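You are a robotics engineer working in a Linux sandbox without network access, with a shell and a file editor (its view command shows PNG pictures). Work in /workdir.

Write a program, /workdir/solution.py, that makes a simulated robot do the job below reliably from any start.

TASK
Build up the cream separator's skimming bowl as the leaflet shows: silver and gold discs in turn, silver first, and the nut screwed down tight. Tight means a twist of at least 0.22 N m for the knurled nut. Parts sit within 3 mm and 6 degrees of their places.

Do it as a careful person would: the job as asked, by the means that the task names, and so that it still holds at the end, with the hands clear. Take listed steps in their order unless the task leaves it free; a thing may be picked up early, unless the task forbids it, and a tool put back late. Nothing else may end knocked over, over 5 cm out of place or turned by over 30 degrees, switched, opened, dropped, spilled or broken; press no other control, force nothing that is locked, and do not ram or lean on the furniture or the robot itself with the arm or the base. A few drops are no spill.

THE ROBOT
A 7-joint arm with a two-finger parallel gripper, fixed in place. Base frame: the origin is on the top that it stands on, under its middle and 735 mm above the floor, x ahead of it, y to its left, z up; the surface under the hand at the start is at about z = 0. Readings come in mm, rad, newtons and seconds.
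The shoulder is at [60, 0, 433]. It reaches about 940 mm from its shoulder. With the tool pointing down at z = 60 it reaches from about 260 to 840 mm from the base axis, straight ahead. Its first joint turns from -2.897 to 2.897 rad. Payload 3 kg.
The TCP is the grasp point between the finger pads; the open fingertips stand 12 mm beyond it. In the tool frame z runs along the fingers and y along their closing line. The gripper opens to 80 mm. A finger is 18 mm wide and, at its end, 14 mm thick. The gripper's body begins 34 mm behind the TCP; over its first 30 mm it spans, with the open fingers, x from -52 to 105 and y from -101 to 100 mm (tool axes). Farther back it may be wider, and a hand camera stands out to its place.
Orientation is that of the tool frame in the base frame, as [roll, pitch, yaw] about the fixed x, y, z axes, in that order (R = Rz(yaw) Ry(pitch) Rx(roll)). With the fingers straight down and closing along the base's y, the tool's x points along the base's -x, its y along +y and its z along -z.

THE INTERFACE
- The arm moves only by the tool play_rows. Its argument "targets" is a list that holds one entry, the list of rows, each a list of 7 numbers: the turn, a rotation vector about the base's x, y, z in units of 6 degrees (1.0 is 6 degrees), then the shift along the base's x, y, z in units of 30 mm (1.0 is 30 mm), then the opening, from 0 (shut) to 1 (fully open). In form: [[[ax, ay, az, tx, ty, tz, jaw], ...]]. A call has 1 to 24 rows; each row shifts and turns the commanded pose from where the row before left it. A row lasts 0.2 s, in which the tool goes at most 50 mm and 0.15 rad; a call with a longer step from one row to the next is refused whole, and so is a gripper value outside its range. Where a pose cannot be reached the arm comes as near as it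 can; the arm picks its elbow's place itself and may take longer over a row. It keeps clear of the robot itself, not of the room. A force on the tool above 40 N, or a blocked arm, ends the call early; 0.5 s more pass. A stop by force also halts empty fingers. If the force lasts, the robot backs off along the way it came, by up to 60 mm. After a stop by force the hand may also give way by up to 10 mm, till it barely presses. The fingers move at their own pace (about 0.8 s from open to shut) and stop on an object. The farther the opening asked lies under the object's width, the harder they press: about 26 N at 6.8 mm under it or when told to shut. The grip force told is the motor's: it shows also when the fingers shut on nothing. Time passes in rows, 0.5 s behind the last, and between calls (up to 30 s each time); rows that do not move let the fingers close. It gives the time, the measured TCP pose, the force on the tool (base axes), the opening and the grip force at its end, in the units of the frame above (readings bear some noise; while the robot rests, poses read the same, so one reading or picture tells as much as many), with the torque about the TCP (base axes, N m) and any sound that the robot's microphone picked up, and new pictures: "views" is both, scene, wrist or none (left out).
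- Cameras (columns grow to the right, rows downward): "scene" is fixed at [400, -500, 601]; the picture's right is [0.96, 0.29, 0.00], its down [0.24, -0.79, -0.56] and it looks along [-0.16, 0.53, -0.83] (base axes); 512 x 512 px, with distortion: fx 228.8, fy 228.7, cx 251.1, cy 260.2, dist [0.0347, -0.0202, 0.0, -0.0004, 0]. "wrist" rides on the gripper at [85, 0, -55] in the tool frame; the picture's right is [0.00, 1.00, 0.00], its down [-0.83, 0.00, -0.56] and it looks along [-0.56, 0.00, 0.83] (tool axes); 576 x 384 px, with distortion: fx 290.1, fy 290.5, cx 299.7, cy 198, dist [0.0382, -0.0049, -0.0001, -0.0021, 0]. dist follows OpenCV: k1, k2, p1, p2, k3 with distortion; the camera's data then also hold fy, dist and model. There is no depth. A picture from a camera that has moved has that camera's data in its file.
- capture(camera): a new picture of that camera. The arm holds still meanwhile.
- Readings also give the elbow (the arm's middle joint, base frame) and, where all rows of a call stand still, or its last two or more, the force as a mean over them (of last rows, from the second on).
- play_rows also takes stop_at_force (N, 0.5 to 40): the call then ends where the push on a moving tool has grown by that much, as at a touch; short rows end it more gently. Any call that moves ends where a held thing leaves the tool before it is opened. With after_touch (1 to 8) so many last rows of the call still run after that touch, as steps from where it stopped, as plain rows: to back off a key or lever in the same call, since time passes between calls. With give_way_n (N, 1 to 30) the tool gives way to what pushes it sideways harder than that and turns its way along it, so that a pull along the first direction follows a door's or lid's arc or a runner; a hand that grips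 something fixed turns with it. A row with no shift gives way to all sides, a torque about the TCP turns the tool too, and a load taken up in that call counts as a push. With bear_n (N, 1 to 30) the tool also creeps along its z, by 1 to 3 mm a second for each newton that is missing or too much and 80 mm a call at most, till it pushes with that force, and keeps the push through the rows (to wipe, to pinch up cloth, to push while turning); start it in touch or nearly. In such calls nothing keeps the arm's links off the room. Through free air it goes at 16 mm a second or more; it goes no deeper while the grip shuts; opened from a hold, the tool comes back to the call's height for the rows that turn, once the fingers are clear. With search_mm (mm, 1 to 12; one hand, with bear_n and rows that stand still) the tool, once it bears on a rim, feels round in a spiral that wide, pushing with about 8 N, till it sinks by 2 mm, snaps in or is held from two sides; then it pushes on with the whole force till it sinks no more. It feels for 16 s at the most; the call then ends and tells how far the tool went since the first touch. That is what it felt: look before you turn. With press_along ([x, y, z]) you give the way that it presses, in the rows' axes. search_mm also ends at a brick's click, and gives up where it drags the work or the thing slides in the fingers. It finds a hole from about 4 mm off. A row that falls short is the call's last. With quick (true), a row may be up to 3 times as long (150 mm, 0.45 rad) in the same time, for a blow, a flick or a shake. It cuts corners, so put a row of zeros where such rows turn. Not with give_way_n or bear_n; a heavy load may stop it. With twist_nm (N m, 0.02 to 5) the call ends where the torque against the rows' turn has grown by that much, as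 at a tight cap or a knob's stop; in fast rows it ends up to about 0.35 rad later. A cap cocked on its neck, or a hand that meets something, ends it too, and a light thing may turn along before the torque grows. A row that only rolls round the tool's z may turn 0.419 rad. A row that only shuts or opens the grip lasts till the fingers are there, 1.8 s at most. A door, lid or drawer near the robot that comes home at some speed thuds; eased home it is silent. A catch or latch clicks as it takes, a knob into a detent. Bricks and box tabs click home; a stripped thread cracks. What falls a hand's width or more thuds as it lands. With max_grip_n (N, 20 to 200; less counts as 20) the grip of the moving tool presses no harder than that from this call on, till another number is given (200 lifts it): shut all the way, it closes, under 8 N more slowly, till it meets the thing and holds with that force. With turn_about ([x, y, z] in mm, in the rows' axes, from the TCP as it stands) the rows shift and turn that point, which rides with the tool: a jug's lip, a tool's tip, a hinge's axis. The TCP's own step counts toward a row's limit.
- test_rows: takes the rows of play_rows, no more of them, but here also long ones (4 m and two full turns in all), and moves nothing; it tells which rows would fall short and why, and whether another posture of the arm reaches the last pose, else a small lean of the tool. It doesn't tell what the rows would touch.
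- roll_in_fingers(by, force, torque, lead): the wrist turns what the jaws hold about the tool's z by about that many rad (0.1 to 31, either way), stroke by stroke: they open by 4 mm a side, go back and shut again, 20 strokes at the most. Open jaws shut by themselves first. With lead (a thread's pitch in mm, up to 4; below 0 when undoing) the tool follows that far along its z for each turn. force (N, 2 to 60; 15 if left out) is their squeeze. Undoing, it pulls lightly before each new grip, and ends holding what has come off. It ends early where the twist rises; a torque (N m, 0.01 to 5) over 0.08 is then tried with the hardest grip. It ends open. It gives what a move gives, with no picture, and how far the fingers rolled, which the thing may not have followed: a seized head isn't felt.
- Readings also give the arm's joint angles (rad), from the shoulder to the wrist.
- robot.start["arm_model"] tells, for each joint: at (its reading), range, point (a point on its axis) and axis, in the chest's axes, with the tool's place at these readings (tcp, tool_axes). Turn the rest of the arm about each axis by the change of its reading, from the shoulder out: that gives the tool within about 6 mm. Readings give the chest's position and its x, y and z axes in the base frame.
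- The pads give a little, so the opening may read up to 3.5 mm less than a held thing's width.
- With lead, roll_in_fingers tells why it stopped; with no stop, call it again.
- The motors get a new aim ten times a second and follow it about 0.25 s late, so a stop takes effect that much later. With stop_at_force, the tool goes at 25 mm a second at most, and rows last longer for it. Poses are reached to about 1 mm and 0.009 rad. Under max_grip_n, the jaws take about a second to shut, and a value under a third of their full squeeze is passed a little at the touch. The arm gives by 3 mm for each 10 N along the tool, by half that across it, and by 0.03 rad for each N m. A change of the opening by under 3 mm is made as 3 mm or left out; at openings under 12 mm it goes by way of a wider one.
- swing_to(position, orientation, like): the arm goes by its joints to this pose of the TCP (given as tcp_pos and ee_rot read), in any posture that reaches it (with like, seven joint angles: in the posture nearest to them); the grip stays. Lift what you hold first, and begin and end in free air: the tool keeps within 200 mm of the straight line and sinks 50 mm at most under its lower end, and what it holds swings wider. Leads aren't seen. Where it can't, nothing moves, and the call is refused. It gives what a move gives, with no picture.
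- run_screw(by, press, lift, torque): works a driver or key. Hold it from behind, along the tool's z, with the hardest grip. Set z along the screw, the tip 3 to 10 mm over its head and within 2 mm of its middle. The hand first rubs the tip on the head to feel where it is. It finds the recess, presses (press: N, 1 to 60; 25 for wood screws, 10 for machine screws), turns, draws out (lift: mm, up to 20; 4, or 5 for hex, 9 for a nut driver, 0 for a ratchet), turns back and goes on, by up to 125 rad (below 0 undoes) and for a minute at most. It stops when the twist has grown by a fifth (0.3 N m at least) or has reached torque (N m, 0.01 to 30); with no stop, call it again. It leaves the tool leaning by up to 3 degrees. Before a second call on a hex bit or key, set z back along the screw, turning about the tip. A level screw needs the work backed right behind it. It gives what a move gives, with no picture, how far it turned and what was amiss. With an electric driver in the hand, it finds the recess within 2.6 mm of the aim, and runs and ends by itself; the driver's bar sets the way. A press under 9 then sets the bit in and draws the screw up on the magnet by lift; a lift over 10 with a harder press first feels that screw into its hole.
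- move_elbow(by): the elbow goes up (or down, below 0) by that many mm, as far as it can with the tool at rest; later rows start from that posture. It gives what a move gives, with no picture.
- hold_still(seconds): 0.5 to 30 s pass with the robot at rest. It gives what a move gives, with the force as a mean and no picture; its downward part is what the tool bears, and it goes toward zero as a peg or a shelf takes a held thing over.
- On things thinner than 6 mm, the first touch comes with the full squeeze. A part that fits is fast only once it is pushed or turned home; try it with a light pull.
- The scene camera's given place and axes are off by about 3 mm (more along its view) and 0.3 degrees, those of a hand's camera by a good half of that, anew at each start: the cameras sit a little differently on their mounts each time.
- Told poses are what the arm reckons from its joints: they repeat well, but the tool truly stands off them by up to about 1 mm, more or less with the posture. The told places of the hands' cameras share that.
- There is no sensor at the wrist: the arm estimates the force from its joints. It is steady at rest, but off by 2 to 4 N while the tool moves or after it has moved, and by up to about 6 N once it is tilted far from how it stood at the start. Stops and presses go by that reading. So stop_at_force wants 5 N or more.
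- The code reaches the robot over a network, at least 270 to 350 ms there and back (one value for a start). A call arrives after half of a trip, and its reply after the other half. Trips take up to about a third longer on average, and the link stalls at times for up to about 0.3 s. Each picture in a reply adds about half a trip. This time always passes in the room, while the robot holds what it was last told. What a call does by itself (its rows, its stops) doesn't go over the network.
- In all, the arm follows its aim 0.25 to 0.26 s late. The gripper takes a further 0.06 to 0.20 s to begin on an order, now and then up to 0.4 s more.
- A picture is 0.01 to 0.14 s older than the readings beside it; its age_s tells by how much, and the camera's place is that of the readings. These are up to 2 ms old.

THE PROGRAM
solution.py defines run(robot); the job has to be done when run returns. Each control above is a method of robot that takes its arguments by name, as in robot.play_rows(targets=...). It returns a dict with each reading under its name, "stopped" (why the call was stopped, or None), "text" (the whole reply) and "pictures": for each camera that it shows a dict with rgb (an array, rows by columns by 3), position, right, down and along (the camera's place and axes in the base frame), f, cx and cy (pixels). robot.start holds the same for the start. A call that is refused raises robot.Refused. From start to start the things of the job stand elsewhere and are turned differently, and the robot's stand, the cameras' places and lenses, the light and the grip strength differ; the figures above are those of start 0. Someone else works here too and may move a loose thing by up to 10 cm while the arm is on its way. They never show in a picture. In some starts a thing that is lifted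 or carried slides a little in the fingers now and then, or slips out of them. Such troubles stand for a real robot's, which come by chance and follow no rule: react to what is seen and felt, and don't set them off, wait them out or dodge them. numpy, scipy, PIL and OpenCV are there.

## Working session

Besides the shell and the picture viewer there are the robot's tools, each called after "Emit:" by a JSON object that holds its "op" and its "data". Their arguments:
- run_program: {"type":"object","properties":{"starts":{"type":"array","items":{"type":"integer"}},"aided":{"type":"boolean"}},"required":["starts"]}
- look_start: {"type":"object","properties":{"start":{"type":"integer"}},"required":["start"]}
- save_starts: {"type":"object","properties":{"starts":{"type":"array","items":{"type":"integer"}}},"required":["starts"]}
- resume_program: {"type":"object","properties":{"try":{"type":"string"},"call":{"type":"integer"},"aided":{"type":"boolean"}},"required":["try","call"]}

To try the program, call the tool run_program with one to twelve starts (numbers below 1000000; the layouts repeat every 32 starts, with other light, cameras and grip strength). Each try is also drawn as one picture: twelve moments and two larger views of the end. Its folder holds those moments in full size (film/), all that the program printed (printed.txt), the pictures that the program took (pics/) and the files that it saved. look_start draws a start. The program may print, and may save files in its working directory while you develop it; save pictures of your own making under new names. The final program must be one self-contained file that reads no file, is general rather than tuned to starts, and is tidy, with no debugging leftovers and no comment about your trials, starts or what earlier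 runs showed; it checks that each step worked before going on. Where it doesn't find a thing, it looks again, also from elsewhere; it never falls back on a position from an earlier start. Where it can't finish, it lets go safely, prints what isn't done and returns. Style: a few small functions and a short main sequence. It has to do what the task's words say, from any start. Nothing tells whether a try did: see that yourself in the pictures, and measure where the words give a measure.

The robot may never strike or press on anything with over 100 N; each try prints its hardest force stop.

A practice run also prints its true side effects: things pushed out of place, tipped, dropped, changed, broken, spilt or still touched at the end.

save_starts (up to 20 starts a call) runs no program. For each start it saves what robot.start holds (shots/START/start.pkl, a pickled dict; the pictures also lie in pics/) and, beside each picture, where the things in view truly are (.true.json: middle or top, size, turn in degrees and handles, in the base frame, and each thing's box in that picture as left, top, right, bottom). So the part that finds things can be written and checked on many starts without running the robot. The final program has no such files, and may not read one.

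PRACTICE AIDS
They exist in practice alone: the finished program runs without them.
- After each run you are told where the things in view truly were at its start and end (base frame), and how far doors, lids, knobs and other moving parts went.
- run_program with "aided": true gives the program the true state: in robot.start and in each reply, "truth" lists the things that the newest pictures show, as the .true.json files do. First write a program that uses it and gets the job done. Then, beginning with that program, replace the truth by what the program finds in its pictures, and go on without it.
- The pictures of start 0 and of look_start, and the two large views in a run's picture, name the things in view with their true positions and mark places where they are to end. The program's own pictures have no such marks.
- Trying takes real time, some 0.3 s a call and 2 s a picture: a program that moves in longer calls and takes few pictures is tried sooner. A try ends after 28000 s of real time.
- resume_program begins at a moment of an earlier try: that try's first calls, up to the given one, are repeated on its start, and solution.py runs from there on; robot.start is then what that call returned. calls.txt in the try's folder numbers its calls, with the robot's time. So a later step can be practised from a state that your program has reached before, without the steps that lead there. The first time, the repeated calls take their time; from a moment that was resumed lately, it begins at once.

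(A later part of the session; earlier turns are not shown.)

```bash
cd /workdir; ls; wc -l src/*; cat build.sh; cat src/a_head.py src/b_vision.py
```

```text
__pycache__
bak
build.sh
dev
pics
runs
shots
solution.py
src
start0
tmp
   58 src/a_head.py
  209 src/b_vision.py
  138 src/c_arm.py
  156 src/d_bench.py
  276 src/e_task.py
   41 src/z_dev.py
  878 total
#!/bin/bash
# usage: build.sh [final]
cd /workdir
if [ "$1" = final ]; then cat src/[a-e]_*.py | grep -v '# dev$' > solution.py; else cat src/[a-e]_*.py src/z_dev.py $2 > solution.py; fi
python -m py_compile solution.py && wc -l solution.py
"""Builds up the cream separator's skimming bowl and screws its nut down tight.

Lengths are in mm and places in the base frame. Every part is round and shows the
cameras a flat ring on its top, by which it is found, told apart and measured.
"""
from collections import Counter
from dataclasses import dataclass, replace

import cv2
import numpy as np
from scipy.ndimage import gaussian_filter1d, maximum_filter
from scipy.spatial.transform import Rotation as Rot


@dataclass(frozen=True)
class Kind:
    name: str
    colour: str
    ring: tuple         # inner and outer radius of the ring on top
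    height: float
    body: tuple = ()    # (radius, height) of cylinders that cover it
    width: float = 0    # where the fingers hold it
    grips: tuple = ()   # (tilt of the hand, axis ahead of the TCP, TCP above the foot)
    rests_at: float = 0  # height of its foot where it waits

    @property
    def opening(self):
        return self.width + 15


def neck_grips(height):
    return ((0, 0, height),) + tuple((tilt, 0, height + 2.5) for tilt in (15, -15, 30, 45, 52.5))


RIM_GRIPS = (45, 5, 5), (37.5, 8, 4), (37.5, 9, 7), (30, 14, 5), (45, 4, 16.5)
DISTRIBUTOR = Kind("distributor", "white", (8.1, 10.1), 64, ((27, 22), (11, 64)), 21.6, neck_grips(60))
SILVER = Kind("silver disc", "white", (11.3, 15.5), 20, ((29.5, 9), (23, 20)), 57.3, RIM_GRIPS, 26)
GOLD = Kind("gold disc", "yellow", (11.3, 15.5), 20, ((29.5, 9), (23, 20)), 57.3, RIM_GRIPS, 26)
TOP_DISC = Kind("top disc", "red", (11.3, 15.5), 32.5, ((29.5, 14), (20, 33)), 29.1, neck_grips(32))
HOOD = Kind("hood", "white", (8.3, 20.2), 76, ((35.5, 60), (23, 76)), 40.5, neck_grips(74))
NUT = Kind("nut", "yellow", (6.0, 16.5), 17, ((17, 17),), 32.7, neck_grips(15))
GASKET = Kind("gasket", "rubber", (30.9, 35.7), 32)

# The leaflet's order, with the height at which each part's foot comes to rest.
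STACK = [(DISTRIBUTOR, 32), *(((SILVER, GOLD)[i % 2], 35 + 3.85 * i) for i in range(8)),
         (TOP_DISC, 66), (HOOD, 32), (NUT, 119)]
DISCS = SILVER, GOLD
SPINDLE_TOP, BOWL_RIM, NUT_SEAT = 124, 36, 108
BOARD_DISTANCE = 250
UP = np.array([0.0, 0.0, 1.0])


class Trouble(Exception):
    """A step could not be done."""


class Slipped(Exception):
    """The part has left the fingers."""


# ---------------------------------------------------------------- seeing

TABLE, BLUE, WOOD, PAPER, OTHER = 1, 2, 3, 4, 5


def direction(degrees):
    angle = np.radians(degrees)
    return np.stack([np.cos(angle), np.sin(angle), np.zeros_like(angle)], -1)


def plane_grid(centre, half, step):
    """Points of a level square round `centre`."""
    offsets = np.arange(-half, half + step / 2, step)
    x, y = np.meshgrid(offsets, offsets)
    return np.stack([x, y, 0 * x], -1) + centre


def balanced(rgb):
    """The picture with its exposure and colour cast evened out on the green table."""
    r, g, b = np.moveaxis(rgb, -1, 0)
    green = rgb[(g > 1.22 * r) & (b > 0.95 * r) & (b < 1.15 * g) & (g > 25)]
    return rgb * np.float32([68, 102, 88] / np.median(green, 0)) if len(green) > 2000 else rgb


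class View:
    """A picture that tells what it shows at points of the room."""

    def __init__(self, picture, mount_error=np.zeros(6)):
        self.picture, self.rgb = picture, balanced(picture["rgb"].astype(np.float32))
        told = np.array([picture[key] for key in ("right", "down", "along")], float)
        self.position = picture["position"] + mount_error[:3] @ told
        self.axes = Rot.from_rotvec(mount_error[3:] @ told).apply(told)
        r, g, b = np.moveaxis(cv2.blur(self.rgb, (2, 2), anchor=(0, 0)) + 3, -1, 0)
        self.labels = np.select(
            [(b > 1.3 * g) & (b > 1.6 * r), (g > 1.25 * r) & (g > b), (r > 1.08 * g) & (g > 1.17 * b),
             (r > 95) & (np.abs(r - b) < 0.25 * r)], [BLUE, TABLE, WOOD, PAPER], OTHER).astype(np.uint8)

    def to_camera(self, points):
        return (points - self.position) @ self.axes.T

    def to_room(self, points):
        return points @ self.axes + self.position

    def pixels(self, points):
        camera = self.picture
        x, y, depth = np.moveaxis(self.to_camera(points), -1, 0)
        x, y = x / np.maximum(depth, 1), y / np.maximum(depth, 1)
        k1, k2, p1, p2, k3 = camera["dist"]
        r2 = x * x + y * y
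        gain = 1 + r2 * (k1 + r2 * (k2 + r2 * k3))
        u = camera["f"] * (x * gain + 2 * p1 * x * y + p2 * (r2 + 2 * x * x)) + camera["cx"]
        v = camera["fy"] * (y * gain + 2 * p2 * x * y + p1 * (r2 + 2 * y * y)) + camera["cy"]
        return np.float32(np.where((depth < 10) | (r2 > 3), -9, [u, v]))

    def colours(self, points):
        """Colours at a table of points, NaN outside the picture."""
        return cv2.remap(self.rgb, *self.pixels(points), cv2.INTER_LINEAR, borderValue=(np.nan,) * 3)

    def surfaces(self, points):
        """Surface labels at a table of points, 0 outside the picture."""
        return cv2.remap(self.labels, *self.pixels(points), cv2.INTER_NEAREST)


def shade(rgb, colour):
    """How strongly a colour shows, as one value."""
    r, g, b = np.moveaxis(rgb, -1, 0)
    if colour == "white":
        return np.minimum(r, b)
    return rgb @ np.float32({"yellow": (0.5, 0.5, -0.6), "red": (1, 0, 0), "rubber": (2, -2, 0)}[colour])


def has_colour(rgb, colour):
    r, g, b = rgb + 5
    if g < 0.88 * r and b > 0.75 * g:
        return colour in ("red", "rubber")
    return colour == ("yellow" if b < 0.75 * g else "white") and r > 0.75 * g


@dataclass
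class Ring:
    centre: np.ndarray  # at the height that was assumed
    seen: float         # share of its two edges that was found
    swell: float        # how much larger than expected it looks
    alike: bool         # right in colour and size

    def is_whole(self):
        return self.alike and self.seen > 0.7

    def misfit(self, swell=0.15):
        return ((self.swell - swell) / 0.25) ** 2 - 8 * self.seen


def fit_ring(view, kind, guess):
    """Fits the two edges of a level ring that lies within a few mm of the guess."""
    centre, spokes, slide = np.array(guess, float), direction(np.arange(0, 360, 7.5)), np.arange(-3.5, 3.51, 0.1)
    pixel = np.linalg.norm(centre - view.position) / view.picture["f"]
    design = np.c_[np.tile(spokes[:, :2], (2, 1)), np.repeat(np.eye(2), len(spokes), 0)]
    play = 0.15 + 0.3 * pixel + np.repeat([0, 0.5 if kind in (HOOD, NUT) else 0], len(spokes))
    for reach in (3, 2, 1.5):
        points = centre + spokes[:, None] * np.add.outer(kind.ring, slide)[:, None, :, None]
        values = shade(view.colours(points.reshape(-1, len(slide), 3)), kind.colour)
        slope = np.nan_to_num(gaussian_filter1d(values, 5 * pixel, axis=1, order=1, mode="nearest")) * 10 * pixel
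        slope[len(spokes):] *= -1
        slope[:, np.abs(slide) > reach] = -99
        edge = slide[slope.argmax(1)]
        sharp = (slope.max(1) > 3) & (np.abs(edge) < reach - 0.15)
        miss = np.zeros(len(edge))
        for _ in range(8):
            weighted = design.T * sharp / (play * (1 + miss ** 2)) ** 2
            fit = np.linalg.solve(weighted @ design + np.eye(4), weighted @ edge)
            miss = (edge - design @ fit) / play
        centre[:2] += fit[:2]
    rgb = view.colours(centre + spokes[None] * np.mean(kind.ring))[0]
    coloured = sum(has_colour(sample, kind.colour) for sample in rgb) > len(spokes) / 2
    sized = abs(fit[2:].mean()) < 0.4 + 0.03 * kind.ring[1] and np.abs(fit[2:]).max() < 1.35
    seen = (sharp & (np.abs(miss) < 1)).reshape(2, -1).mean(1)
    return Ring(centre, seen.mean(), np.average(fit[2:], weights=seen ** 2 + 1e-6), coloured and sized)


def follow_ring(view, kind, guess, rises, swell=0.15):
    """The ring, though partly hidden, that lies at the guess or has moved from there by one of the rises."""
    def misfit(ring):
        return ring.misfit(swell) + np.sum(((ring.centre - guess) / [1.2, 1.2, 10]) ** 2)

    rings = [fit_ring(view, kind, guess + rise * UP) for rise in rises]
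    return min((ring for ring in rings if ring.alike and ring.seen > 0.2), key=misfit, default=None)


def find_rings(view, kind, middle, half, step=1.25):
    """The whole rings of that kind in a level square, the best first."""
    grid = plane_grid(middle, half, step)
    values = np.nan_to_num(shade(view.colours(grid), kind.colour))
    radius = np.linalg.norm(plane_grid(0, step * int((kind.ring[1] + 4) / step), step), axis=-1)
    ring = np.clip(np.minimum(radius - kind.ring[0], kind.ring[1] - radius) / step + 0.5, 0, 1)
    inside, outside = np.abs(radius - kind.ring[0] + 2) < 1.5, np.abs(radius - kind.ring[1] - 2) < 1.5
    score = np.minimum(*(cv2.filter2D(values, -1, ring / ring.sum() - band / band.sum()) for band in (inside, outside)))
    peaks = (score == maximum_filter(score, 9)) & (score > 5)
    rings = [fit_ring(view, kind, guess) for guess in grid[peaks][np.argsort(-score[peaks])[:25]]]
    return sorted((ring for ring in rings if ring.is_whole()), key=Ring.misfit)


def fit_mount(views, centres):
    """The bowl's place and the hand camera's error (shift, turn) that explain where the gasket was seen."""
    rows, values = [np.c_[np.zeros((7, 2)), np.diag(1 / np.array([1.7, 1.7, 2.5, 0.003, 0.003, 0.003, 0.7]))]], [np.zeros(7)]
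    for view, centre in zip(views, centres):
        ray = centre - view.position
        effects = np.vstack([view.axes, np.cross(view.axes, ray), UP])
        noise = 0.1 + np.linalg.norm(ray) / 1500
        rows.append(np.c_[np.eye(2), -np.c_[np.eye(2), -ray[:2] / ray[2]] @ effects.T] / noise)
        values.append(centre[:2] / noise)
    fit = np.linalg.lstsq(np.vstack(rows), np.concatenate(values), rcond=None)[0]
    log('calibrated', len(views), fit[:5], np.degrees(fit[5:8]), fit[8], 'rms', (np.vstack(rows) @ fit - np.concatenate(values))[7:].std())  # dev
    return fit[:2], fit[2:8]


def match(views, pattern, poses):
    """The pose (x, y, degrees) at which the views agree best with rows of (along, across, z, surface)."""
    along, across, z, surface = np.array(pattern, float).T[..., None]
    for spread in (8, 3, 0):
        x, y, turn = np.array(poses).T[..., None, None]
        points = np.concatenate([x, y, 0 * x], -1) + along * direction(turn[..., 0]) + across * direction(turn[..., 0] - 90) + z * UP
        labels = np.array([view.surfaces(points) for view in views])
        score = (2.0 * (labels == surface.T) - (labels > 0)).mean(2).sum(0)
        best = poses[score.argmax()]
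        poses = best + np.random.default_rng(0).normal(size=(1000, 3)) * [spread, spread, spread / 4]
    return best, score.max()


def find_row(views):
    """The bowl's blue holder and the way in which a wooden board lies on either side of it."""
    grid = plane_grid([200, 0, 15], 800, 12)
    blue = cv2.blur(np.float32(np.any([view.surfaces(grid) == BLUE for view in views], 0)), (9, 9))
    middles = grid[blue > 0.15][:, :2]
    pattern = [(a, c, 15, BLUE) for a in (-50, -42, 42, 50) for c in (-36, -24, 24, 36)]
    pattern += [(s * BOARD_DISTANCE + a, c, 12, WOOD) for s in (-1, 1) for d in (-62, -30, 30, 62) for a, c in ((d, 0), (0, d))]
    pattern += [(s * a, c, 0, TABLE) for s in (-1, 1) for a, c in ((85, 0), (0, 65), (250, 90), (250, -90))]
    fits = [match(views, pattern, [(x, y, turn) for x, y in middles[i:i + 500] for turn in range(0, 180, 4)])
            for i in range(0, len(middles), 500)]
    return max(fits, key=lambda fit: fit[1], default=(None, 0))


def find_leaflet(views, bowl, row_turn):
    """The middle of the leaflet's lower edge, and its turn; it faces the row."""
    pattern = [(a, s * d, max(s * d, 0) * 2, PAPER if s > 0 else TABLE) for a in range(-200, 201, 40) for s in (-1, 1) for d in (3, 12)]
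    pattern += [(e * (210 - s * d), z / 2, z, PAPER if s > 0 else TABLE)
                for e in (-1, 1) for z in (15, 60, 105, 150) for s in (-1, 1) for d in (4, 18)]
    poses = [(*(bowl + a * direction(turn) + c * direction(turn - 90))[:2], turn + skew)
             for turn in (row_turn, row_turn + 180) for a in range(-200, 201, 16)
             for c in range(90, 271, 9) for skew in range(-16, 17, 4)]
    return match(views, pattern, poses)


def find_wall(views, bowl, outward):
    """How far from the bowl the table is seen to reach on the leaflet's side."""
    reach, along = np.meshgrid(np.arange(250, 700, 5), np.arange(-650, 651, 10))
    points = bowl + reach[..., None] * outward + along[..., None] * np.cross(UP, outward)
    table = np.max([(view.surfaces(points) == TABLE).mean(0) for view in views], 0)
    return reach[0, np.argmax(np.r_[table[1:], 0] < 0.04)]


def find_tin(views, bowl):
    """The middle of the blue tin that stands apart from the work, if it is seen."""
    grid = plane_grid(bowl + 50 * UP, 800, 10)
    labels = np.array([view.surfaces(grid) for view in views])
    blue = (labels == BLUE).any(0) & ~(labels == TABLE).any(0) & (np.linalg.norm(grid - bowl, axis=-1) > 450)
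    density = cv2.blur(np.float32(blue), (9, 9))
    return grid.reshape(-1, 3)[density.argmax()] if density.max() > 0.3 else None
```

```bash
cd /workdir; cat src/c_arm.py src/d_bench.py
```

```text
# ---------------------------------------------------------------- the arm

def orientation(heading, tilt):
    """Tool axes with the hand camera on the side `heading`, raised by `tilt` (degrees)."""
    angles = np.stack(np.broadcast_arrays(heading, -np.asarray(tilt), 180.0), -1)
    return Rot.from_euler("ZYX", angles, degrees=True).as_matrix()


class Kinematics:
    """The arm's geometry; every method takes a whole batch of postures or poses."""

    # Balls that cover the forearm: from the wrist along the 5th and the 6th joint's axis, and radius.
    FOREARM = np.array([(0, 0, 66), (0, 40, 62), (0, 80, 60), (-60, 85, 45), (-120, 70, 45), (-180, 40, 55),
                        (-240, 0, 68), (-320, 0, 75), (-385, 0, 75)], float)

    def __init__(self, start):
        model, chest = start["arm_model"], np.array(start["chest position"])
        self.home, self.limits = np.array(model["at"]), np.array(model["range"])
        self.points, self.tcp = np.array(model["point"]) + chest, np.array(model["tcp"]) + chest
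        self.axes = np.array(model["axis"]) / np.linalg.norm(model["axis"], axis=1, keepdims=True)
        self.tool = Rot.from_matrix(np.array(model["tool_axes"]).T).as_matrix()
        self.base = self.points[0] * [1, 1, 0]

    def forward(self, joints):
        """TCP, tool axes, and the point and axis of every joint."""
        turn, shift, points, axes = np.tile(np.eye(3), (len(joints), 1, 1)), np.zeros((len(joints), 3)), [], []
        for point, axis, angle in zip(self.points, self.axes, (joints - self.home).T):
            points.append(turn @ point + shift)
            axes.append(turn @ axis)
            turn = turn @ Rot.from_rotvec(angle[:, None] * axis).as_matrix()
            shift = points[-1] - turn @ point
        return turn @ self.tcp + shift, turn @ self.tool, np.stack(points, 1), np.stack(axes, 1)

    def balls(self, joints, outline):
        """Centres and radii of the balls that cover the hand and the forearm."""
        tcp, tool, points, axes = self.forward(joints)
        hand = tcp[:, None] + outline[:, :3] @ tool.transpose(0, 2, 1)
        forearm = points[:, 5:6] + self.FOREARM[:, :2] @ axes[:, 4:6]
        return np.concatenate([hand, forearm], 1), np.r_[outline[:, 3], self.FOREARM[:, 2]]

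    def inverse(self, tcp, tool, joints=None):
        """Elbow-up postures, and how far each is from the joints' limits (-1: out of reach)."""
        if joints is None:
            wrist = tcp - 200 * tool[:, :, 2] - self.base
            joints = np.tile([0, 0.4, 0, 1.9, 0, 0.8, 0], (len(tcp), 1))
            joints[:, 0] = np.arctan2(wrist[:, 1], wrist[:, 0])
            roll, middle = joints[:, 0] - np.arctan2(-tool[:, 0, 1], tool[:, 1, 1]), self.limits[6].mean()
            joints[:, 6] = (roll - middle + np.pi) % (2 * np.pi) + middle - np.pi
        for _ in range(30):
            at, tool_at, points, axes = self.forward(joints)
            error = np.hstack([(tcp - at) / 300, Rot.from_matrix(tool @ tool_at.transpose(0, 2, 1)).as_rotvec()])
            jacobian = np.concatenate([np.cross(axes, at[:, None] - points) / 300, axes], 2)
            jacobian[:, 2] = 0
            step = np.linalg.solve(jacobian @ jacobian.transpose(0, 2, 1) + 1e-4 * np.eye(7), jacobian @ error[..., None])[..., 0]
            step *= np.minimum(1, 0.35 / (np.abs(step).max(1, keepdims=True) + 1e-9))
            joints = np.clip(joints + step, *self.limits.T)
            joints[:, 3] = np.maximum(joints[:, 3], 0.5)
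        spare = np.minimum(joints - self.limits[:, 0], self.limits[:, 1] - joints).min(1)
        return joints, np.where(np.linalg.norm(error, axis=1) < 1e-3, spare, -1.0)


class Arm:
    """Sends orders to the robot, and keeps its latest readings and the pose that it aims at."""

    def __init__(self, robot):
        self.robot, self.model = robot, Kinematics(robot.start)
        self.opening, self.mount_error, self.held = 80, np.zeros(6), None
        self.note(robot.start)

    def note(self, reply, aim=None):
        """Takes in a reply and tells whether the call ran to its end."""
        self.reply, self.tcp, self.joints = reply, np.array(reply["tcp_pos"]), np.array(reply["joint angles"])
        self.tool, self.width = Rot.from_euler("xyz", reply["ee_rot"]).as_matrix(), reply["grip_width"]
        reached = aim and not reply["stopped"] and np.linalg.norm(aim[0] - self.tcp) < 4
        self.aim = aim if reached else (self.tcp, self.tool)
        log_reply(self, aim)  # dev
        if self.held and self.width < self.held.part.kind.width - 8:
            self.held = None
            raise Slipped
        return not reply["stopped"]

    def move(self, tcp, tool=None, step=30, **options):
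        """Goes in a straight line, and tells whether it got there."""
        start, turn = self.aim[0], Rot.from_matrix(np.eye(3) if tool is None else tool @ self.aim[1].T)
        count = int(np.ceil(max(1, np.linalg.norm(tcp - start) / step, turn.magnitude() / 0.12)))
        row = np.r_[turn.as_rotvec(degrees=True) / 6 / count, (tcp - start) / 30 / count, self.opening / 80].tolist()
        for first in range(0, count, 24):
            rows = [row] * min(24, count - first)
            aim = self.aim[0] + (tcp - start) * len(rows) / count, (turn ** (len(rows) / count)).as_matrix() @ self.aim[1]
            if not self.note(self.robot.play_rows(targets=[rows], **options), aim):
                return False
        return True

    def rise_to(self, z):
        if z > self.tcp[2] + 2:
            self.move(np.r_[self.aim[0][:2], z], step=15)

    def ease_to(self, tcp):
        """Goes slowly and stops at a light touch."""
        return self.move(tcp, step=5, stop_at_force=8)

    def feel_in(self):
        """Bears down lightly and circles till the held part finds its way on."""
        rows = [[0] * 6 + [self.opening / 80]] * 3
        self.note(self.robot.play_rows(targets=[rows], bear_n=8, search_mm=4, press_along=[0, 0, -1]))

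    def grip(self, opening):
        if opening != self.opening:
            self.opening = opening
            self.move(self.aim[0])

    def swing(self, joints):
        """Goes to a posture, and tells whether it got there."""
        tcp, tool = (value[0] for value in self.model.forward(joints[None])[:2])
        angles = Rot.from_matrix(tool).as_euler("xyz")
        try:
            reply = self.robot.swing_to(position=tcp.tolist(), orientation=angles.tolist(), like=joints.tolist())
        except self.robot.Refused:
            log('REFUSED', tcp, joints, 'from', self.joints)  # dev
            return False
        return self.note(reply, (tcp, tool))

    def look(self):
        self.move(self.aim[0], views="wrist")
        return View(self.reply["pictures"]["wrist"], self.mount_error)

    def outline(self, opening=None):
        """Balls (x, y, z, radius) in tool axes that cover the hand, the wrist and what is held."""
        half = (max(self.width, self.opening) if opening is None else opening) / 2
        balls = [(x, s * (half + 7), z, 7) for s in (-1, 1) for x in (-3, 3) for z in (6, -2)]
        balls += [(0, s * (half + y), z, 11) for s in (-1, 1) for y, z in ((12, -14), (17, -28))]
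        balls += [(x, y, -44, 10) for x in (-11, 11) for y in range(-91, 92, 14)]
        balls += [(0, y, -72, 26) for y in range(-78, 79, 26)]
        balls += [(-43, y, z, 11) for y in (-7, 7) for z in (-54, -75)] + [(88, 0, -66, 22), (55, 0, -88, 12)]
        balls += [(0, 0, -115, 45), (0, 0, -160, 52), (0, 0, -205, 58), (0, 0, -245, 52)]
        return np.array(balls + (self.held.outline() if self.held and opening is None else []), float)


# ---------------------------------------------------------------- the bench

LOOK_DOWN = (25, 54, 300), (10, 50, 310), (40, 50, 290), (55, 110, 270)


def apart(a, b):
    """Level distance between places."""
    return np.linalg.norm(np.asarray(a)[..., :2] - b[:2], axis=-1)


@dataclass(eq=False)
class Part:
    kind: Kind
    top: np.ndarray

    @property
    def foot(self):
        return self.top - self.kind.height * UP


@dataclass
class Held:
    part: Part          # as it stood before it was lifted
    grip: tuple
    top: np.ndarray     # middle of its ring, in camera axes
    ring: Ring          # as the camera saw it in the shut fingers, in camera axes

    def outline(self):
        (tilt, ahead, height), (radius, shoulder) = self.grip, self.part.kind.body[0]
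        rims = [(radius - 7) * direction(np.arange(0, 360, 30.0)) + [ahead, 0, z - height] for z in (0, shoulder)]
        return [(*point, 7) for point in np.vstack(rims) @ orientation(0, tilt)]


@dataclass
class Plan:
    cost: float
    grip: tuple
    tcp: np.ndarray
    tool: np.ndarray
    above: np.ndarray   # posture straight above the pose


def block(middle, turn, half_length, half_width, low, high):
    """An upright block as rows (outward normal, offset)."""
    normals = np.vstack([direction(turn + np.array([0.0, 180, 90, 270])), UP, -UP])
    return np.c_[normals, normals @ [*middle[:2], 0] + [half_length, half_length, half_width, half_width, high, -low]]


def depth_outside(points, planes):
    return (points @ planes[:, :3].T - planes[:, 3]).max(-1)


class Bench:
    """Where everything stands, and how the arm gets about between it."""

    def __init__(self, arm, views):
        self.arm, self.parts, self.todo, self.filled = arm, [], list(STACK), BOWL_RIM
        self.posts, self.dead_ends = [(*arm.model.base[:2], 80, 520), (-170, 172, 30, 1200)], []
        self.map_fixtures(views)

    def map_fixtures(self, views):
        (x, y, self.turn), _ = find_row(views)
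        self.bowl, row = np.array([x, y, 0]), direction(self.turn)
        (x, y, turn), _ = find_leaflet(views, self.bowl, self.turn)
        face = 0.89 * direction(turn + 90) + 0.45 * UP
        self.leaflet = np.vstack([block([x, y, 0] + 96 * direction(turn - 90), turn, 212, 98, 0, 268), [*face, face @ [x, y, 0]]])
        outward = np.cross(row, UP) * np.sign(np.cross(row, UP) @ ([x, y, 0] - self.bowl))
        wall = np.array([[*-outward, -(outward @ self.bowl + find_wall(views, self.bowl, outward) - 30)]])
        self.boards = [block(self.bowl + side * BOARD_DISTANCE * row, self.turn, 76, 76, -1, 7) for side in (-1, 1)]
        table, robot_plate = np.array([[*UP, -6]]), block([-30, 42], 0, 176, 175, 65, 100)
        self.solids = [self.leaflet, wall, table, robot_plate, block(self.bowl, self.turn, 66, 50, 0, 22), *self.boards]
        tin = find_tin(views, self.bowl)
        if tin is not None:
            self.solids.append(block(tin, self.turn, 80, 80, 0, 140))
        log('fixtures', self.bowl, self.turn, (x, y, turn), wall, tin)  # dev

    def is_on_board(self, point):
        return any(depth_outside(point * [1, 1, 0], board) < 0 for board in self.boards)

    def is_drawing(self, view, point):
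        return depth_outside(np.linspace(view.position, point, 100), self.leaflet).min() < 0

    def obstacles(self):
        """Upright cylinders (x, y, radius, top) round the robot, the pegs, the bowl and the parts."""
        posts = self.posts + [(*self.bowl[:2], 41, self.filled), (*self.bowl[:2], 11, SPINDLE_TOP)]
        return np.array(posts + [(*part.top[:2], radius, part.foot[2] + z) for part in self.parts for radius, z in part.kind.body])

    def gaps(self, joints, outline, posts):
        """How near the arm comes to anything, for each posture."""
        centres, radii = self.arm.model.balls(joints, outline)
        side = np.linalg.norm(centres[:, :, None, :2] - posts[:, :2], axis=-1) - posts[:, 2]
        over = centres[:, :, None, 2] - posts[:, 3]
        gap = np.where((side > 0) & (over > 0), np.hypot(side, over), np.maximum(side, over)).min(-1)
        return (np.min([gap] + [depth_outside(centres, planes) for planes in self.solids], 0) - radii).min(1)

    def plan(self, foot, grips, opening=80, lift=0, wish=None):
        """The best way to bring the hand down to a part's foot; earlier grips and the wished heading count for more."""
        heading, choice = (a.ravel() for a in np.meshgrid(np.arange(0, 360, 7.5), np.arange(len(grips))))
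        tilt, ahead, height = np.array(grips, float)[choice].T
        tcp, tool = foot - ahead[:, None] * direction(heading) + height[:, None] * UP, orientation(heading, tilt)
        low, spare = self.arm.model.inverse(tcp, tool)
        high, spare_above = self.arm.model.inverse(tcp + lift * UP, tool, low)
        spare, outline, posts = np.minimum(spare, spare_above), self.arm.outline(opening), self.obstacles()
        posts = posts[apart(posts, foot) > 15] if lift else posts
        gap = np.min([self.gaps(joints, outline, posts) for joints in (low, (low + high) / 2, high)], 0)
        cost = (0.4 * choice + (choice > 0) - np.minimum(gap, 16) / 5 - 5 * np.minimum(spare, 0.3)
                - np.minimum(np.minimum(low, high)[:, 5], 0.4) + 0.1 * np.abs(high - self.arm.joints).sum(1))
        if wish is not None:
            cost += np.abs((heading - wish + 180) % 360 - 180) / 20
        for joints in self.dead_ends:
            cost += 3 * (np.abs(high - joints).max(1) < 0.25)
        cost[(spare < 0.04) | (gap < 2.5)] = np.inf
        best = cost.argmin()
        log('plan', foot, grips[choice[best]], 'h', heading[best], 'gap', gap[best], 'spare', spare[best], 'n', np.isfinite(cost).sum())  # dev
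        return Plan(cost[best], grips[choice[best]], tcp[best], tool[best], high[best]) if cost[best] < np.inf else None

    def is_free(self, start, goal, outline, posts, margin):
        joints = np.linspace(start, goal, int(np.abs(goal - start).max() / 0.03) + 3)
        z = self.arm.model.forward(joints)[0][:, 2]
        return z.min() > min(z[0], z[-1]) - 40 and self.gaps(joints, outline, posts).min() > margin

    def route(self, goal):
        """Postures that lead to the goal without touching anything, by as small a detour as will do."""
        start, outline, posts, random = self.arm.joints, self.arm.outline(), self.obstacles(), np.random.default_rng(0)
        margin = min(14, self.gaps(np.array([start, goal]), outline, posts).min() - 3)
        for size in np.linspace(0, 0.8, 600):
            count = random.integers(1, 3) if size else int(abs(goal[0] - start[0]) / 1.1)
            shares = np.sort(random.random(count)) if size else (np.arange(count) + 1) / (count + 1)
            detour = size * random.normal(size=7) * [0.3, 1, 0, 1, 0.3, 0.7, 0]
            stops = [np.clip(start + share * (goal - start) + detour, *(self.arm.model.limits + [0.05, -0.05]).T) for share in shares]
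            legs = zip([start] + stops, stops + [goal])
            if all(abs(b[0] - a[0]) < 1.3 and self.is_free(a, b, outline, posts, margin) for a, b in legs):
                log('route', len(stops), 'size', size, 'margin', margin) if size or margin < 8 else 0  # dev
                return stops + [goal]
        log('NO ROUTE', start, goal, margin)  # dev
        return []

    def travel(self, plan):
        """Goes to the pose above a plan's; where that fails, later plans keep away from it."""
        route = self.route(plan.above)
        arrived = bool(route) and all(self.arm.swing(joints) for joints in route)
        if not arrived:
            self.dead_ends.append(plan.above)
        return arrived

    def reach(self, *where, **how):
        """Plans and travels, by another plan if need be."""
        for _ in range(4):
            plan = self.plan(*where, **how)
            if not plan or self.travel(plan):
                return plan

    def look_at(self, point, grips=LOOK_DOWN, wish=None):
        return self.reach(point * [1, 1, 0], grips, wish=wish) and self.arm.look()
```

```bash
cd /workdir; cat src/e_task.py src/z_dev.py
```

```text
# ---------------------------------------------------------------- getting to know the bench

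def azimuth(arm, point):
    x, y = (point - arm.model.base)[:2]
    return np.degrees(np.arctan2(y, x))


def look_around(arm, point):
    """Pictures to the left, ahead and to the right, from high above a point."""
    turn = azimuth(arm, point)
    reach = np.clip(apart(point, arm.model.base), 390, 560)
    tcp = np.tile(arm.model.base + reach * direction(turn) + 390 * UP, (3, 1))
    postures = arm.model.inverse(tcp, orientation(turn + np.array([280, 180, 80]), 0))[0]
    return [arm.look() for joints in postures if arm.swing(joints)]


def sightings(bench, view):
    """The parts still to be built in that a picture shows, the clearest first."""
    found = []
    for kind in dict(bench.todo):
        for foot in {0, kind.rests_at}:
            for ring in find_rings(view, kind, [*view.position[:2], foot + kind.height], 1.2 * view.position[2]):
                standing = kind not in DISCS or bench.is_on_board(ring.centre) == (foot > 0)
                if standing and apart(ring.centre, bench.bowl) > 45 and not bench.is_drawing(view, ring.centre):
                    found.append((ring.misfit(), Part(kind, ring.centre)))
    parts = []
    for _, part in sorted(found, key=lambda pair: pair[0]):
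        if all(np.linalg.norm(view.pixels(part.top) - view.pixels(other.top)) > 8 for other in parts):
            parts.append(part)
    return parts


def take_stock(bench, view):
    """Notes the parts that a picture shows, and forgets those whose place it shows bare."""
    seen, patch = sightings(bench, view), plane_grid(0, 12, 4)
    log_stock(bench, seen)  # dev
    bench.parts = seen + [part for part in bench.parts if all(apart(part.top, other.top) > 30 for other in seen)
                          and (view.surfaces(part.top + patch) == TABLE).mean() < 0.9]


def missing(bench):
    needed = Counter(kind for kind, _ in bench.todo) - Counter(part.kind for part in bench.parts)
    return list(needed)


def search(bench, first=()):
    """Looks from one place after another till every part is found."""
    along, across = direction(bench.turn), direction(bench.turn + 90)
    spots = [bench.bowl + a * along + c * across for a, c in
             ((0, 0), (-280, 0), (280, 0), (200, 190), (-200, 190), (-200, -190), (200, -190), (480, 0), (-480, 0))]
    for wish in (None, bench.turn, bench.turn + 180):
        for spot in [*first, *spots]:
            if missing(bench) and (view := bench.look_at(spot, wish=wish)):
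                take_stock(bench, view)
    if missing(bench):
        raise Trouble(f"a {missing(bench)[0].name} is not to be found standing upright")


def calibrate(bench, views):
    """Finds the bowl's axis and the hand camera's true place from the gasket, seen from all sides."""
    def gaskets(some):
        return [(view, ring.centre) for view in some for ring in find_rings(view, GASKET, bench.bowl + GASKET.height * UP, 80)[:1]]

    far, near = gaskets(views), []
    for turn, tilt in ((0, 0), (90, 45), (180, 0), (270, 45), (200, 45), (120, 0), (160, 30), (240, 15)):
        if len(near) < 4 and (view := bench.look_at(bench.bowl, [(tilt, 0, 165)], azimuth(bench.arm, bench.bowl) + turn)):
            views.append(view)
            near += gaskets([view])
    if len(near) < 3:
        raise Trouble("the bowl bottom is not to be seen")
    bench.bowl[:2], bench.arm.mount_error = fit_mount(*zip(*far, *near))


def survey(arm):
    """Maps the fixtures, calibrates the hand camera and finds all parts."""
    scene = [View(arm.robot.start["pictures"]["scene"])]
    arm.rise_to(390)
    views = [] if find_row(scene)[1] > 0.25 else look_around(arm, arm.tcp)
    holder, score = find_row(scene + views)
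    if score < 0.25:
        raise Trouble("the bowl's holder is not to be found")
    views += look_around(arm, np.r_[holder[:2], 0])
    bench = Bench(arm, scene + views)
    views += filter(None, [bench.look_at(bench.bowl + side * 270 * direction(bench.turn)) for side in (-1, 1)])
    bench.map_fixtures(scene + views)
    calibrate(bench, views)
    for view in views:
        take_stock(bench, View(view.picture, arm.mount_error))
    search(bench)
    for x, y, _ in (part.top for part in bench.parts if bench.is_on_board(part.top)):
        bench.posts += [(x, y, 10, 47), (x, y, 14.5, 36)]
    log('stock', [(p.kind.name[:4], p.top[:2]) for p in bench.parts])  # dev
    return bench


# ---------------------------------------------------------------- handling one part

HOVER, CLEAR = 95, 170


def placing(bench, kind, grip, seat):
    """Arguments of the plan that brings a part to its seat. A disc is let go a little
    above it, because the fingertips reach below its rim."""
    foot = max(seat + 12.5 - min(grip[2], 10), BOWL_RIM + 18 - grip[2]) if kind in DISCS else seat
    return bench.bowl + foot * UP, [grip], kind.opening, SPINDLE_TOP + 20 - foot


def choose_part(bench, kind, seat):
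    """The part of that kind that is easiest to get at, in a grip that also works at the bowl."""
    grips = [grip for grip in kind.grips if bench.plan(*placing(bench, kind, grip, seat))]
    options = []
    for part in bench.parts:
        suited = [grip for grip in grips if kind not in DISCS or (grip[2] > 15) == (part.foot[2] < 5)]
        if part.kind is kind and suited and (plan := bench.plan(part.foot, suited, kind.opening, HOVER)):
            options.append((part, plan))
    if not options:
        raise Trouble(f"the hand cannot get at a {kind.name}")
    return min(options, key=lambda option: option[1].cost)


def see_again(bench, part):
    """The part as it stands now, or None if it is no longer at its place."""
    view = bench.arm.look()
    take_stock(bench, view)
    ring = fit_ring(view, part.kind, part.top)
    log('again', part.kind.name, part.top, ring.centre, ring.seen, ring.swell, ring.alike, truth_near(bench.arm, ring.centre))  # dev
    bench.parts = [other for other in bench.parts if apart(other.top, part.top) > 5]
    if ring.is_whole():
        bench.parts.append(Part(part.kind, ring.centre))
        return bench.parts[-1]


def grasp(arm, part, grip):
    """Shuts the fingers if the part is between them, and tells whether they hold it."""
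    if not follow_ring(arm.look(), part.kind, part.top, [0]):
        log('NOT THERE', truth_near(arm, part.top))  # dev
        return False
    arm.grip(0)
    view = arm.look()
    ring = follow_ring(view, part.kind, part.top, [0])
    log('grasp', arm.width, ring and (ring.centre - part.top, ring.seen, ring.swell), truth_near(arm, part.top))  # dev
    if ring and abs(arm.width - part.kind.width) < 3:
        closing_line = arm.tool[:, 1]
        top = part.top + closing_line * (closing_line @ (ring.centre - part.top))
        arm.held = Held(part, grip, view.to_camera(top), replace(ring, centre=view.to_camera(ring.centre)))
    else:
        arm.grip(part.kind.opening)
    return bool(arm.held)


def pick_up(bench, kind, seat):
    """Lifts a part of that kind, and tells whether that worked."""
    arm = bench.arm
    planned, plan = choose_part(bench, kind, seat)
    arm.grip(kind.opening)
    if not bench.travel(plan) or not (part := see_again(bench, planned)):
        return False
    if not arm.ease_to(plan.tcp + part.top - planned.top):
        bench.dead_ends.append(plan.above)
    elif grasp(arm, part, plan.grip):
        bench.parts.remove(part)
    arm.rise_to(plan.tcp[2] + HOVER)
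    return bool(arm.held)


def held_foot(arm):
    """Where the held part's foot is now; it may have slid in the fingers."""
    view, held = arm.look(), arm.held
    before = view.to_room(held.ring.centre)
    ring = follow_ring(view, held.part.kind, before, np.arange(-14, 6), held.ring.swell)
    slide = ring.centre - before if ring else np.zeros(3)
    log('in hand', slide, ring and (ring.seen, ring.swell - held.ring.swell), 'err', truth_error(arm, view.to_room(held.top) + slide))  # dev
    return view.to_room(held.top) + slide - held.part.kind.height * UP


def lower(arm, foot):
    """Lowers the held part from above till its foot is at that place, and tells whether it got there."""
    kind, (_, _, height) = arm.held.part.kind, arm.held.grip
    lowest, play = (foot[2] + height, 4) if kind in DISCS else (0, 2.3)
    goal = arm.aim[0] + foot - held_foot(arm) - 3 * UP
    arm.move(np.r_[goal[:2], arm.aim[0][2]])
    arm.ease_to(np.r_[goal[:2], max(goal[2], lowest)])
    if held_foot(arm)[2] < foot[2] + play:
        return True
    log('STUCK', kind.name, arm.reply)  # dev
    arm.feel_in()
    return held_foot(arm)[2] < foot[2] + play


def set_down(bench, foot, grips, opening, lift):
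    """Carries the held part to a place and lets go of it there, if it goes all the way down."""
    arm = bench.arm
    for _ in range(2):
        plan = bench.reach(foot, grips, opening, lift)
        if plan and lower(arm, foot):
            arm.held = None
            arm.grip(opening - 3)
            arm.rise_to(CLEAR)
            return True
        arm.rise_to(foot[2] + grips[0][2] + lift)
    return False


def put_back(bench):
    """Returns the held part to where it was taken from."""
    part, grip = bench.arm.held.part, bench.arm.held.grip
    if not set_down(bench, part.foot, [grip], part.kind.opening, HOVER):
        raise Trouble(f"the {part.kind.name} goes neither on nor back")
    bench.parts.append(part)


def height_on_spindle(bench, kind, seat):
    """The height of the foot of the part that is seen on the spindle at or above that seat, if there is one."""
    guess, rises = bench.bowl + (seat + kind.height) * UP, np.arange(0, SPINDLE_TOP + 4 - seat, 2)
    view = bench.arm.look() if apart(bench.arm.tcp, bench.bowl) < 25 else bench.look_at(bench.bowl, [(0, 0, CLEAR)])
    ring = view and follow_ring(view, kind, guess, rises)
    log('on spindle', kind.name, ring and (ring.centre - guess, ring.seen, ring.swell), truth_near(bench.arm, guess))  # dev
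    return ring.centre[2] - kind.height if ring and apart(ring.centre, bench.bowl) < 4 else None


def build_in(bench, kind, seat):
    """Brings one part to its seat, taking it up anew if it is moved, slips or sticks on the way."""
    arm = bench.arm
    for _ in range(10):
        search(bench, [arm.tcp])
        try:
            if not pick_up(bench, kind, seat):
                continue
            if not set_down(bench, *placing(bench, kind, arm.held.grip, seat)):
                put_back(bench)
                continue
        except Slipped:
            log('SLIPPED', kind.name, arm.reply)  # dev
            arm.grip(kind.opening)
            arm.rise_to(CLEAR)
            take_stock(bench, arm.look())
            log('LANDED', [(t['centre'], t['tilt'], t['foot_top_z']) for t in arm.truth if kind.name in t['name']])  # dev
            if not missing(bench):
                continue
        height = height_on_spindle(bench, kind, seat)
        if height is not None and height < seat + 7:
            bench.filled = max(bench.filled, seat + kind.body[0][1])
            return
        if height is not None:
            bench.parts.append(Part(kind, bench.bowl + (height + kind.height) * UP))
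    raise Trouble(f"the {kind.name} could not be brought to its seat")


# ---------------------------------------------------------------- the job

def tighten(bench):
    arm = bench.arm
    plan = bench.reach(bench.bowl + 119 * UP, [(0, 0, 14.5)], NUT.opening, 40)
    arm.ease_to(plan.tcp)
    for _ in range(5):
        if not arm.note(arm.robot.roll_in_fingers(by=31, force=15, torque=0.3, lead=1.75)):
            break
    arm.opening = arm.width
    torque_test(arm)  # dev
    arm.rise_to(200)
    log('nut', height_on_spindle(bench, NUT, NUT_SEAT))  # dev


def run(robot):
    arm = Arm(robot)
    try:
        bench = survey(arm)
        while bench.todo:
            build_in(bench, *bench.todo[0])
            bench.todo.pop(0)
        tighten(bench)
    except Trouble as trouble:
        print("Not done:", trouble)
    finish_log(arm)  # dev


_LOG = open('log.txt', 'w')
_T = [0, 0]
def _fmt(x):
    if isinstance(x, dict):
        _T[0] = x['t']
        extra = [l for l in x['text'].split('\n') if l.split(':')[0] not in ('t','tcp_pos','ee_rot','contact_force','torque','grip_width','finger_force','joint angles','elbow','chest position','chest axes',"joints allow a turn about the tool's z of",'truth','pictures','mean force','stopped','stops so far')]
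        return f"at {x['tcp_pos']} F{x['contact_force']} w{x['grip_width']} {(x['stopped'] or '').split('; the commanded')[0]} {[l for l in extra if l != x['stopped']] or ''}"
    if isinstance(x, np.ndarray): return str(np.round(x.astype(float), 2).tolist()).replace(', ', ' ')
    if isinstance(x, (float, np.floating)): return f'{x:.2f}'
    if isinstance(x, (list, tuple)): return '(' + ' '.join(map(_fmt, x)) + ')'
    return str(x)
def log(*a):
    line = ' '.join(map(_fmt, a)); print(f'{_T[0]:.0f}', line, file=_LOG, flush=True)
def _near(arm, p):
    c = [(np.linalg.norm(np.r_[t['centre'][:2], t['foot_top_z'][1]] - p), i) for i, t in enumerate(getattr(arm, 'truth', []))]
    return arm.truth[min(c)[1]] if c and min(c)[0] < 60 else None
def truth_near(arm, p):
    t = _near(arm, p)
    return t and (t['name'], t['centre'], t['tilt'], t['foot_top_z'])
def truth_error(arm, p):
    t = _near(arm, p)
    return t and (p - np.array(t['centre']) - UP * arm.held.part.kind.height / 2, t['tilt'])
def log_reply(arm, aim):
    r = arm.reply
    if r.get('pictures'): arm.truth = r.get('truth') or []
    log('.', r, arm.joints)
def log_stock(bench, seen):
    for p in seen:
        if not any(o.kind is p.kind and apart(o.top, p.top) < 10 for o in bench.parts): log('new', p.kind.name, p.top)
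def torque_test(arm):
    def turn(a, n, jaw, **k):
        r = arm.robot.play_rows(targets=[[[0, 0, -a / n, 0, 0, 0, jaw]] * n + [[0, 0, 0, 0, 0, 0, jaw]] * 2], views='wrist', **k); arm.note(r)
        log('TORQUE', a, jaw, r['torque'], r['finger_force'], r['grip_width'], 'j7', arm.joints[6], [(t['yaw'], t['foot_top_z']) for t in arm.truth if 'nut' in t['name']], r['stopped'])
    j = arm.opening / 80
    turn(1, 4, j); turn(0, 1, 0)
    for _ in range(4): turn(1, 4, 0)
    turn(0, 1, j); turn(1, 4, j)
def finish_log(arm):
    print('end t', _T[0])
```

```bash
cd /workdir; ./build.sh; ls runs | tail -3
```

```text
878 solution.py
018_start22
019_start1
020_start26
```

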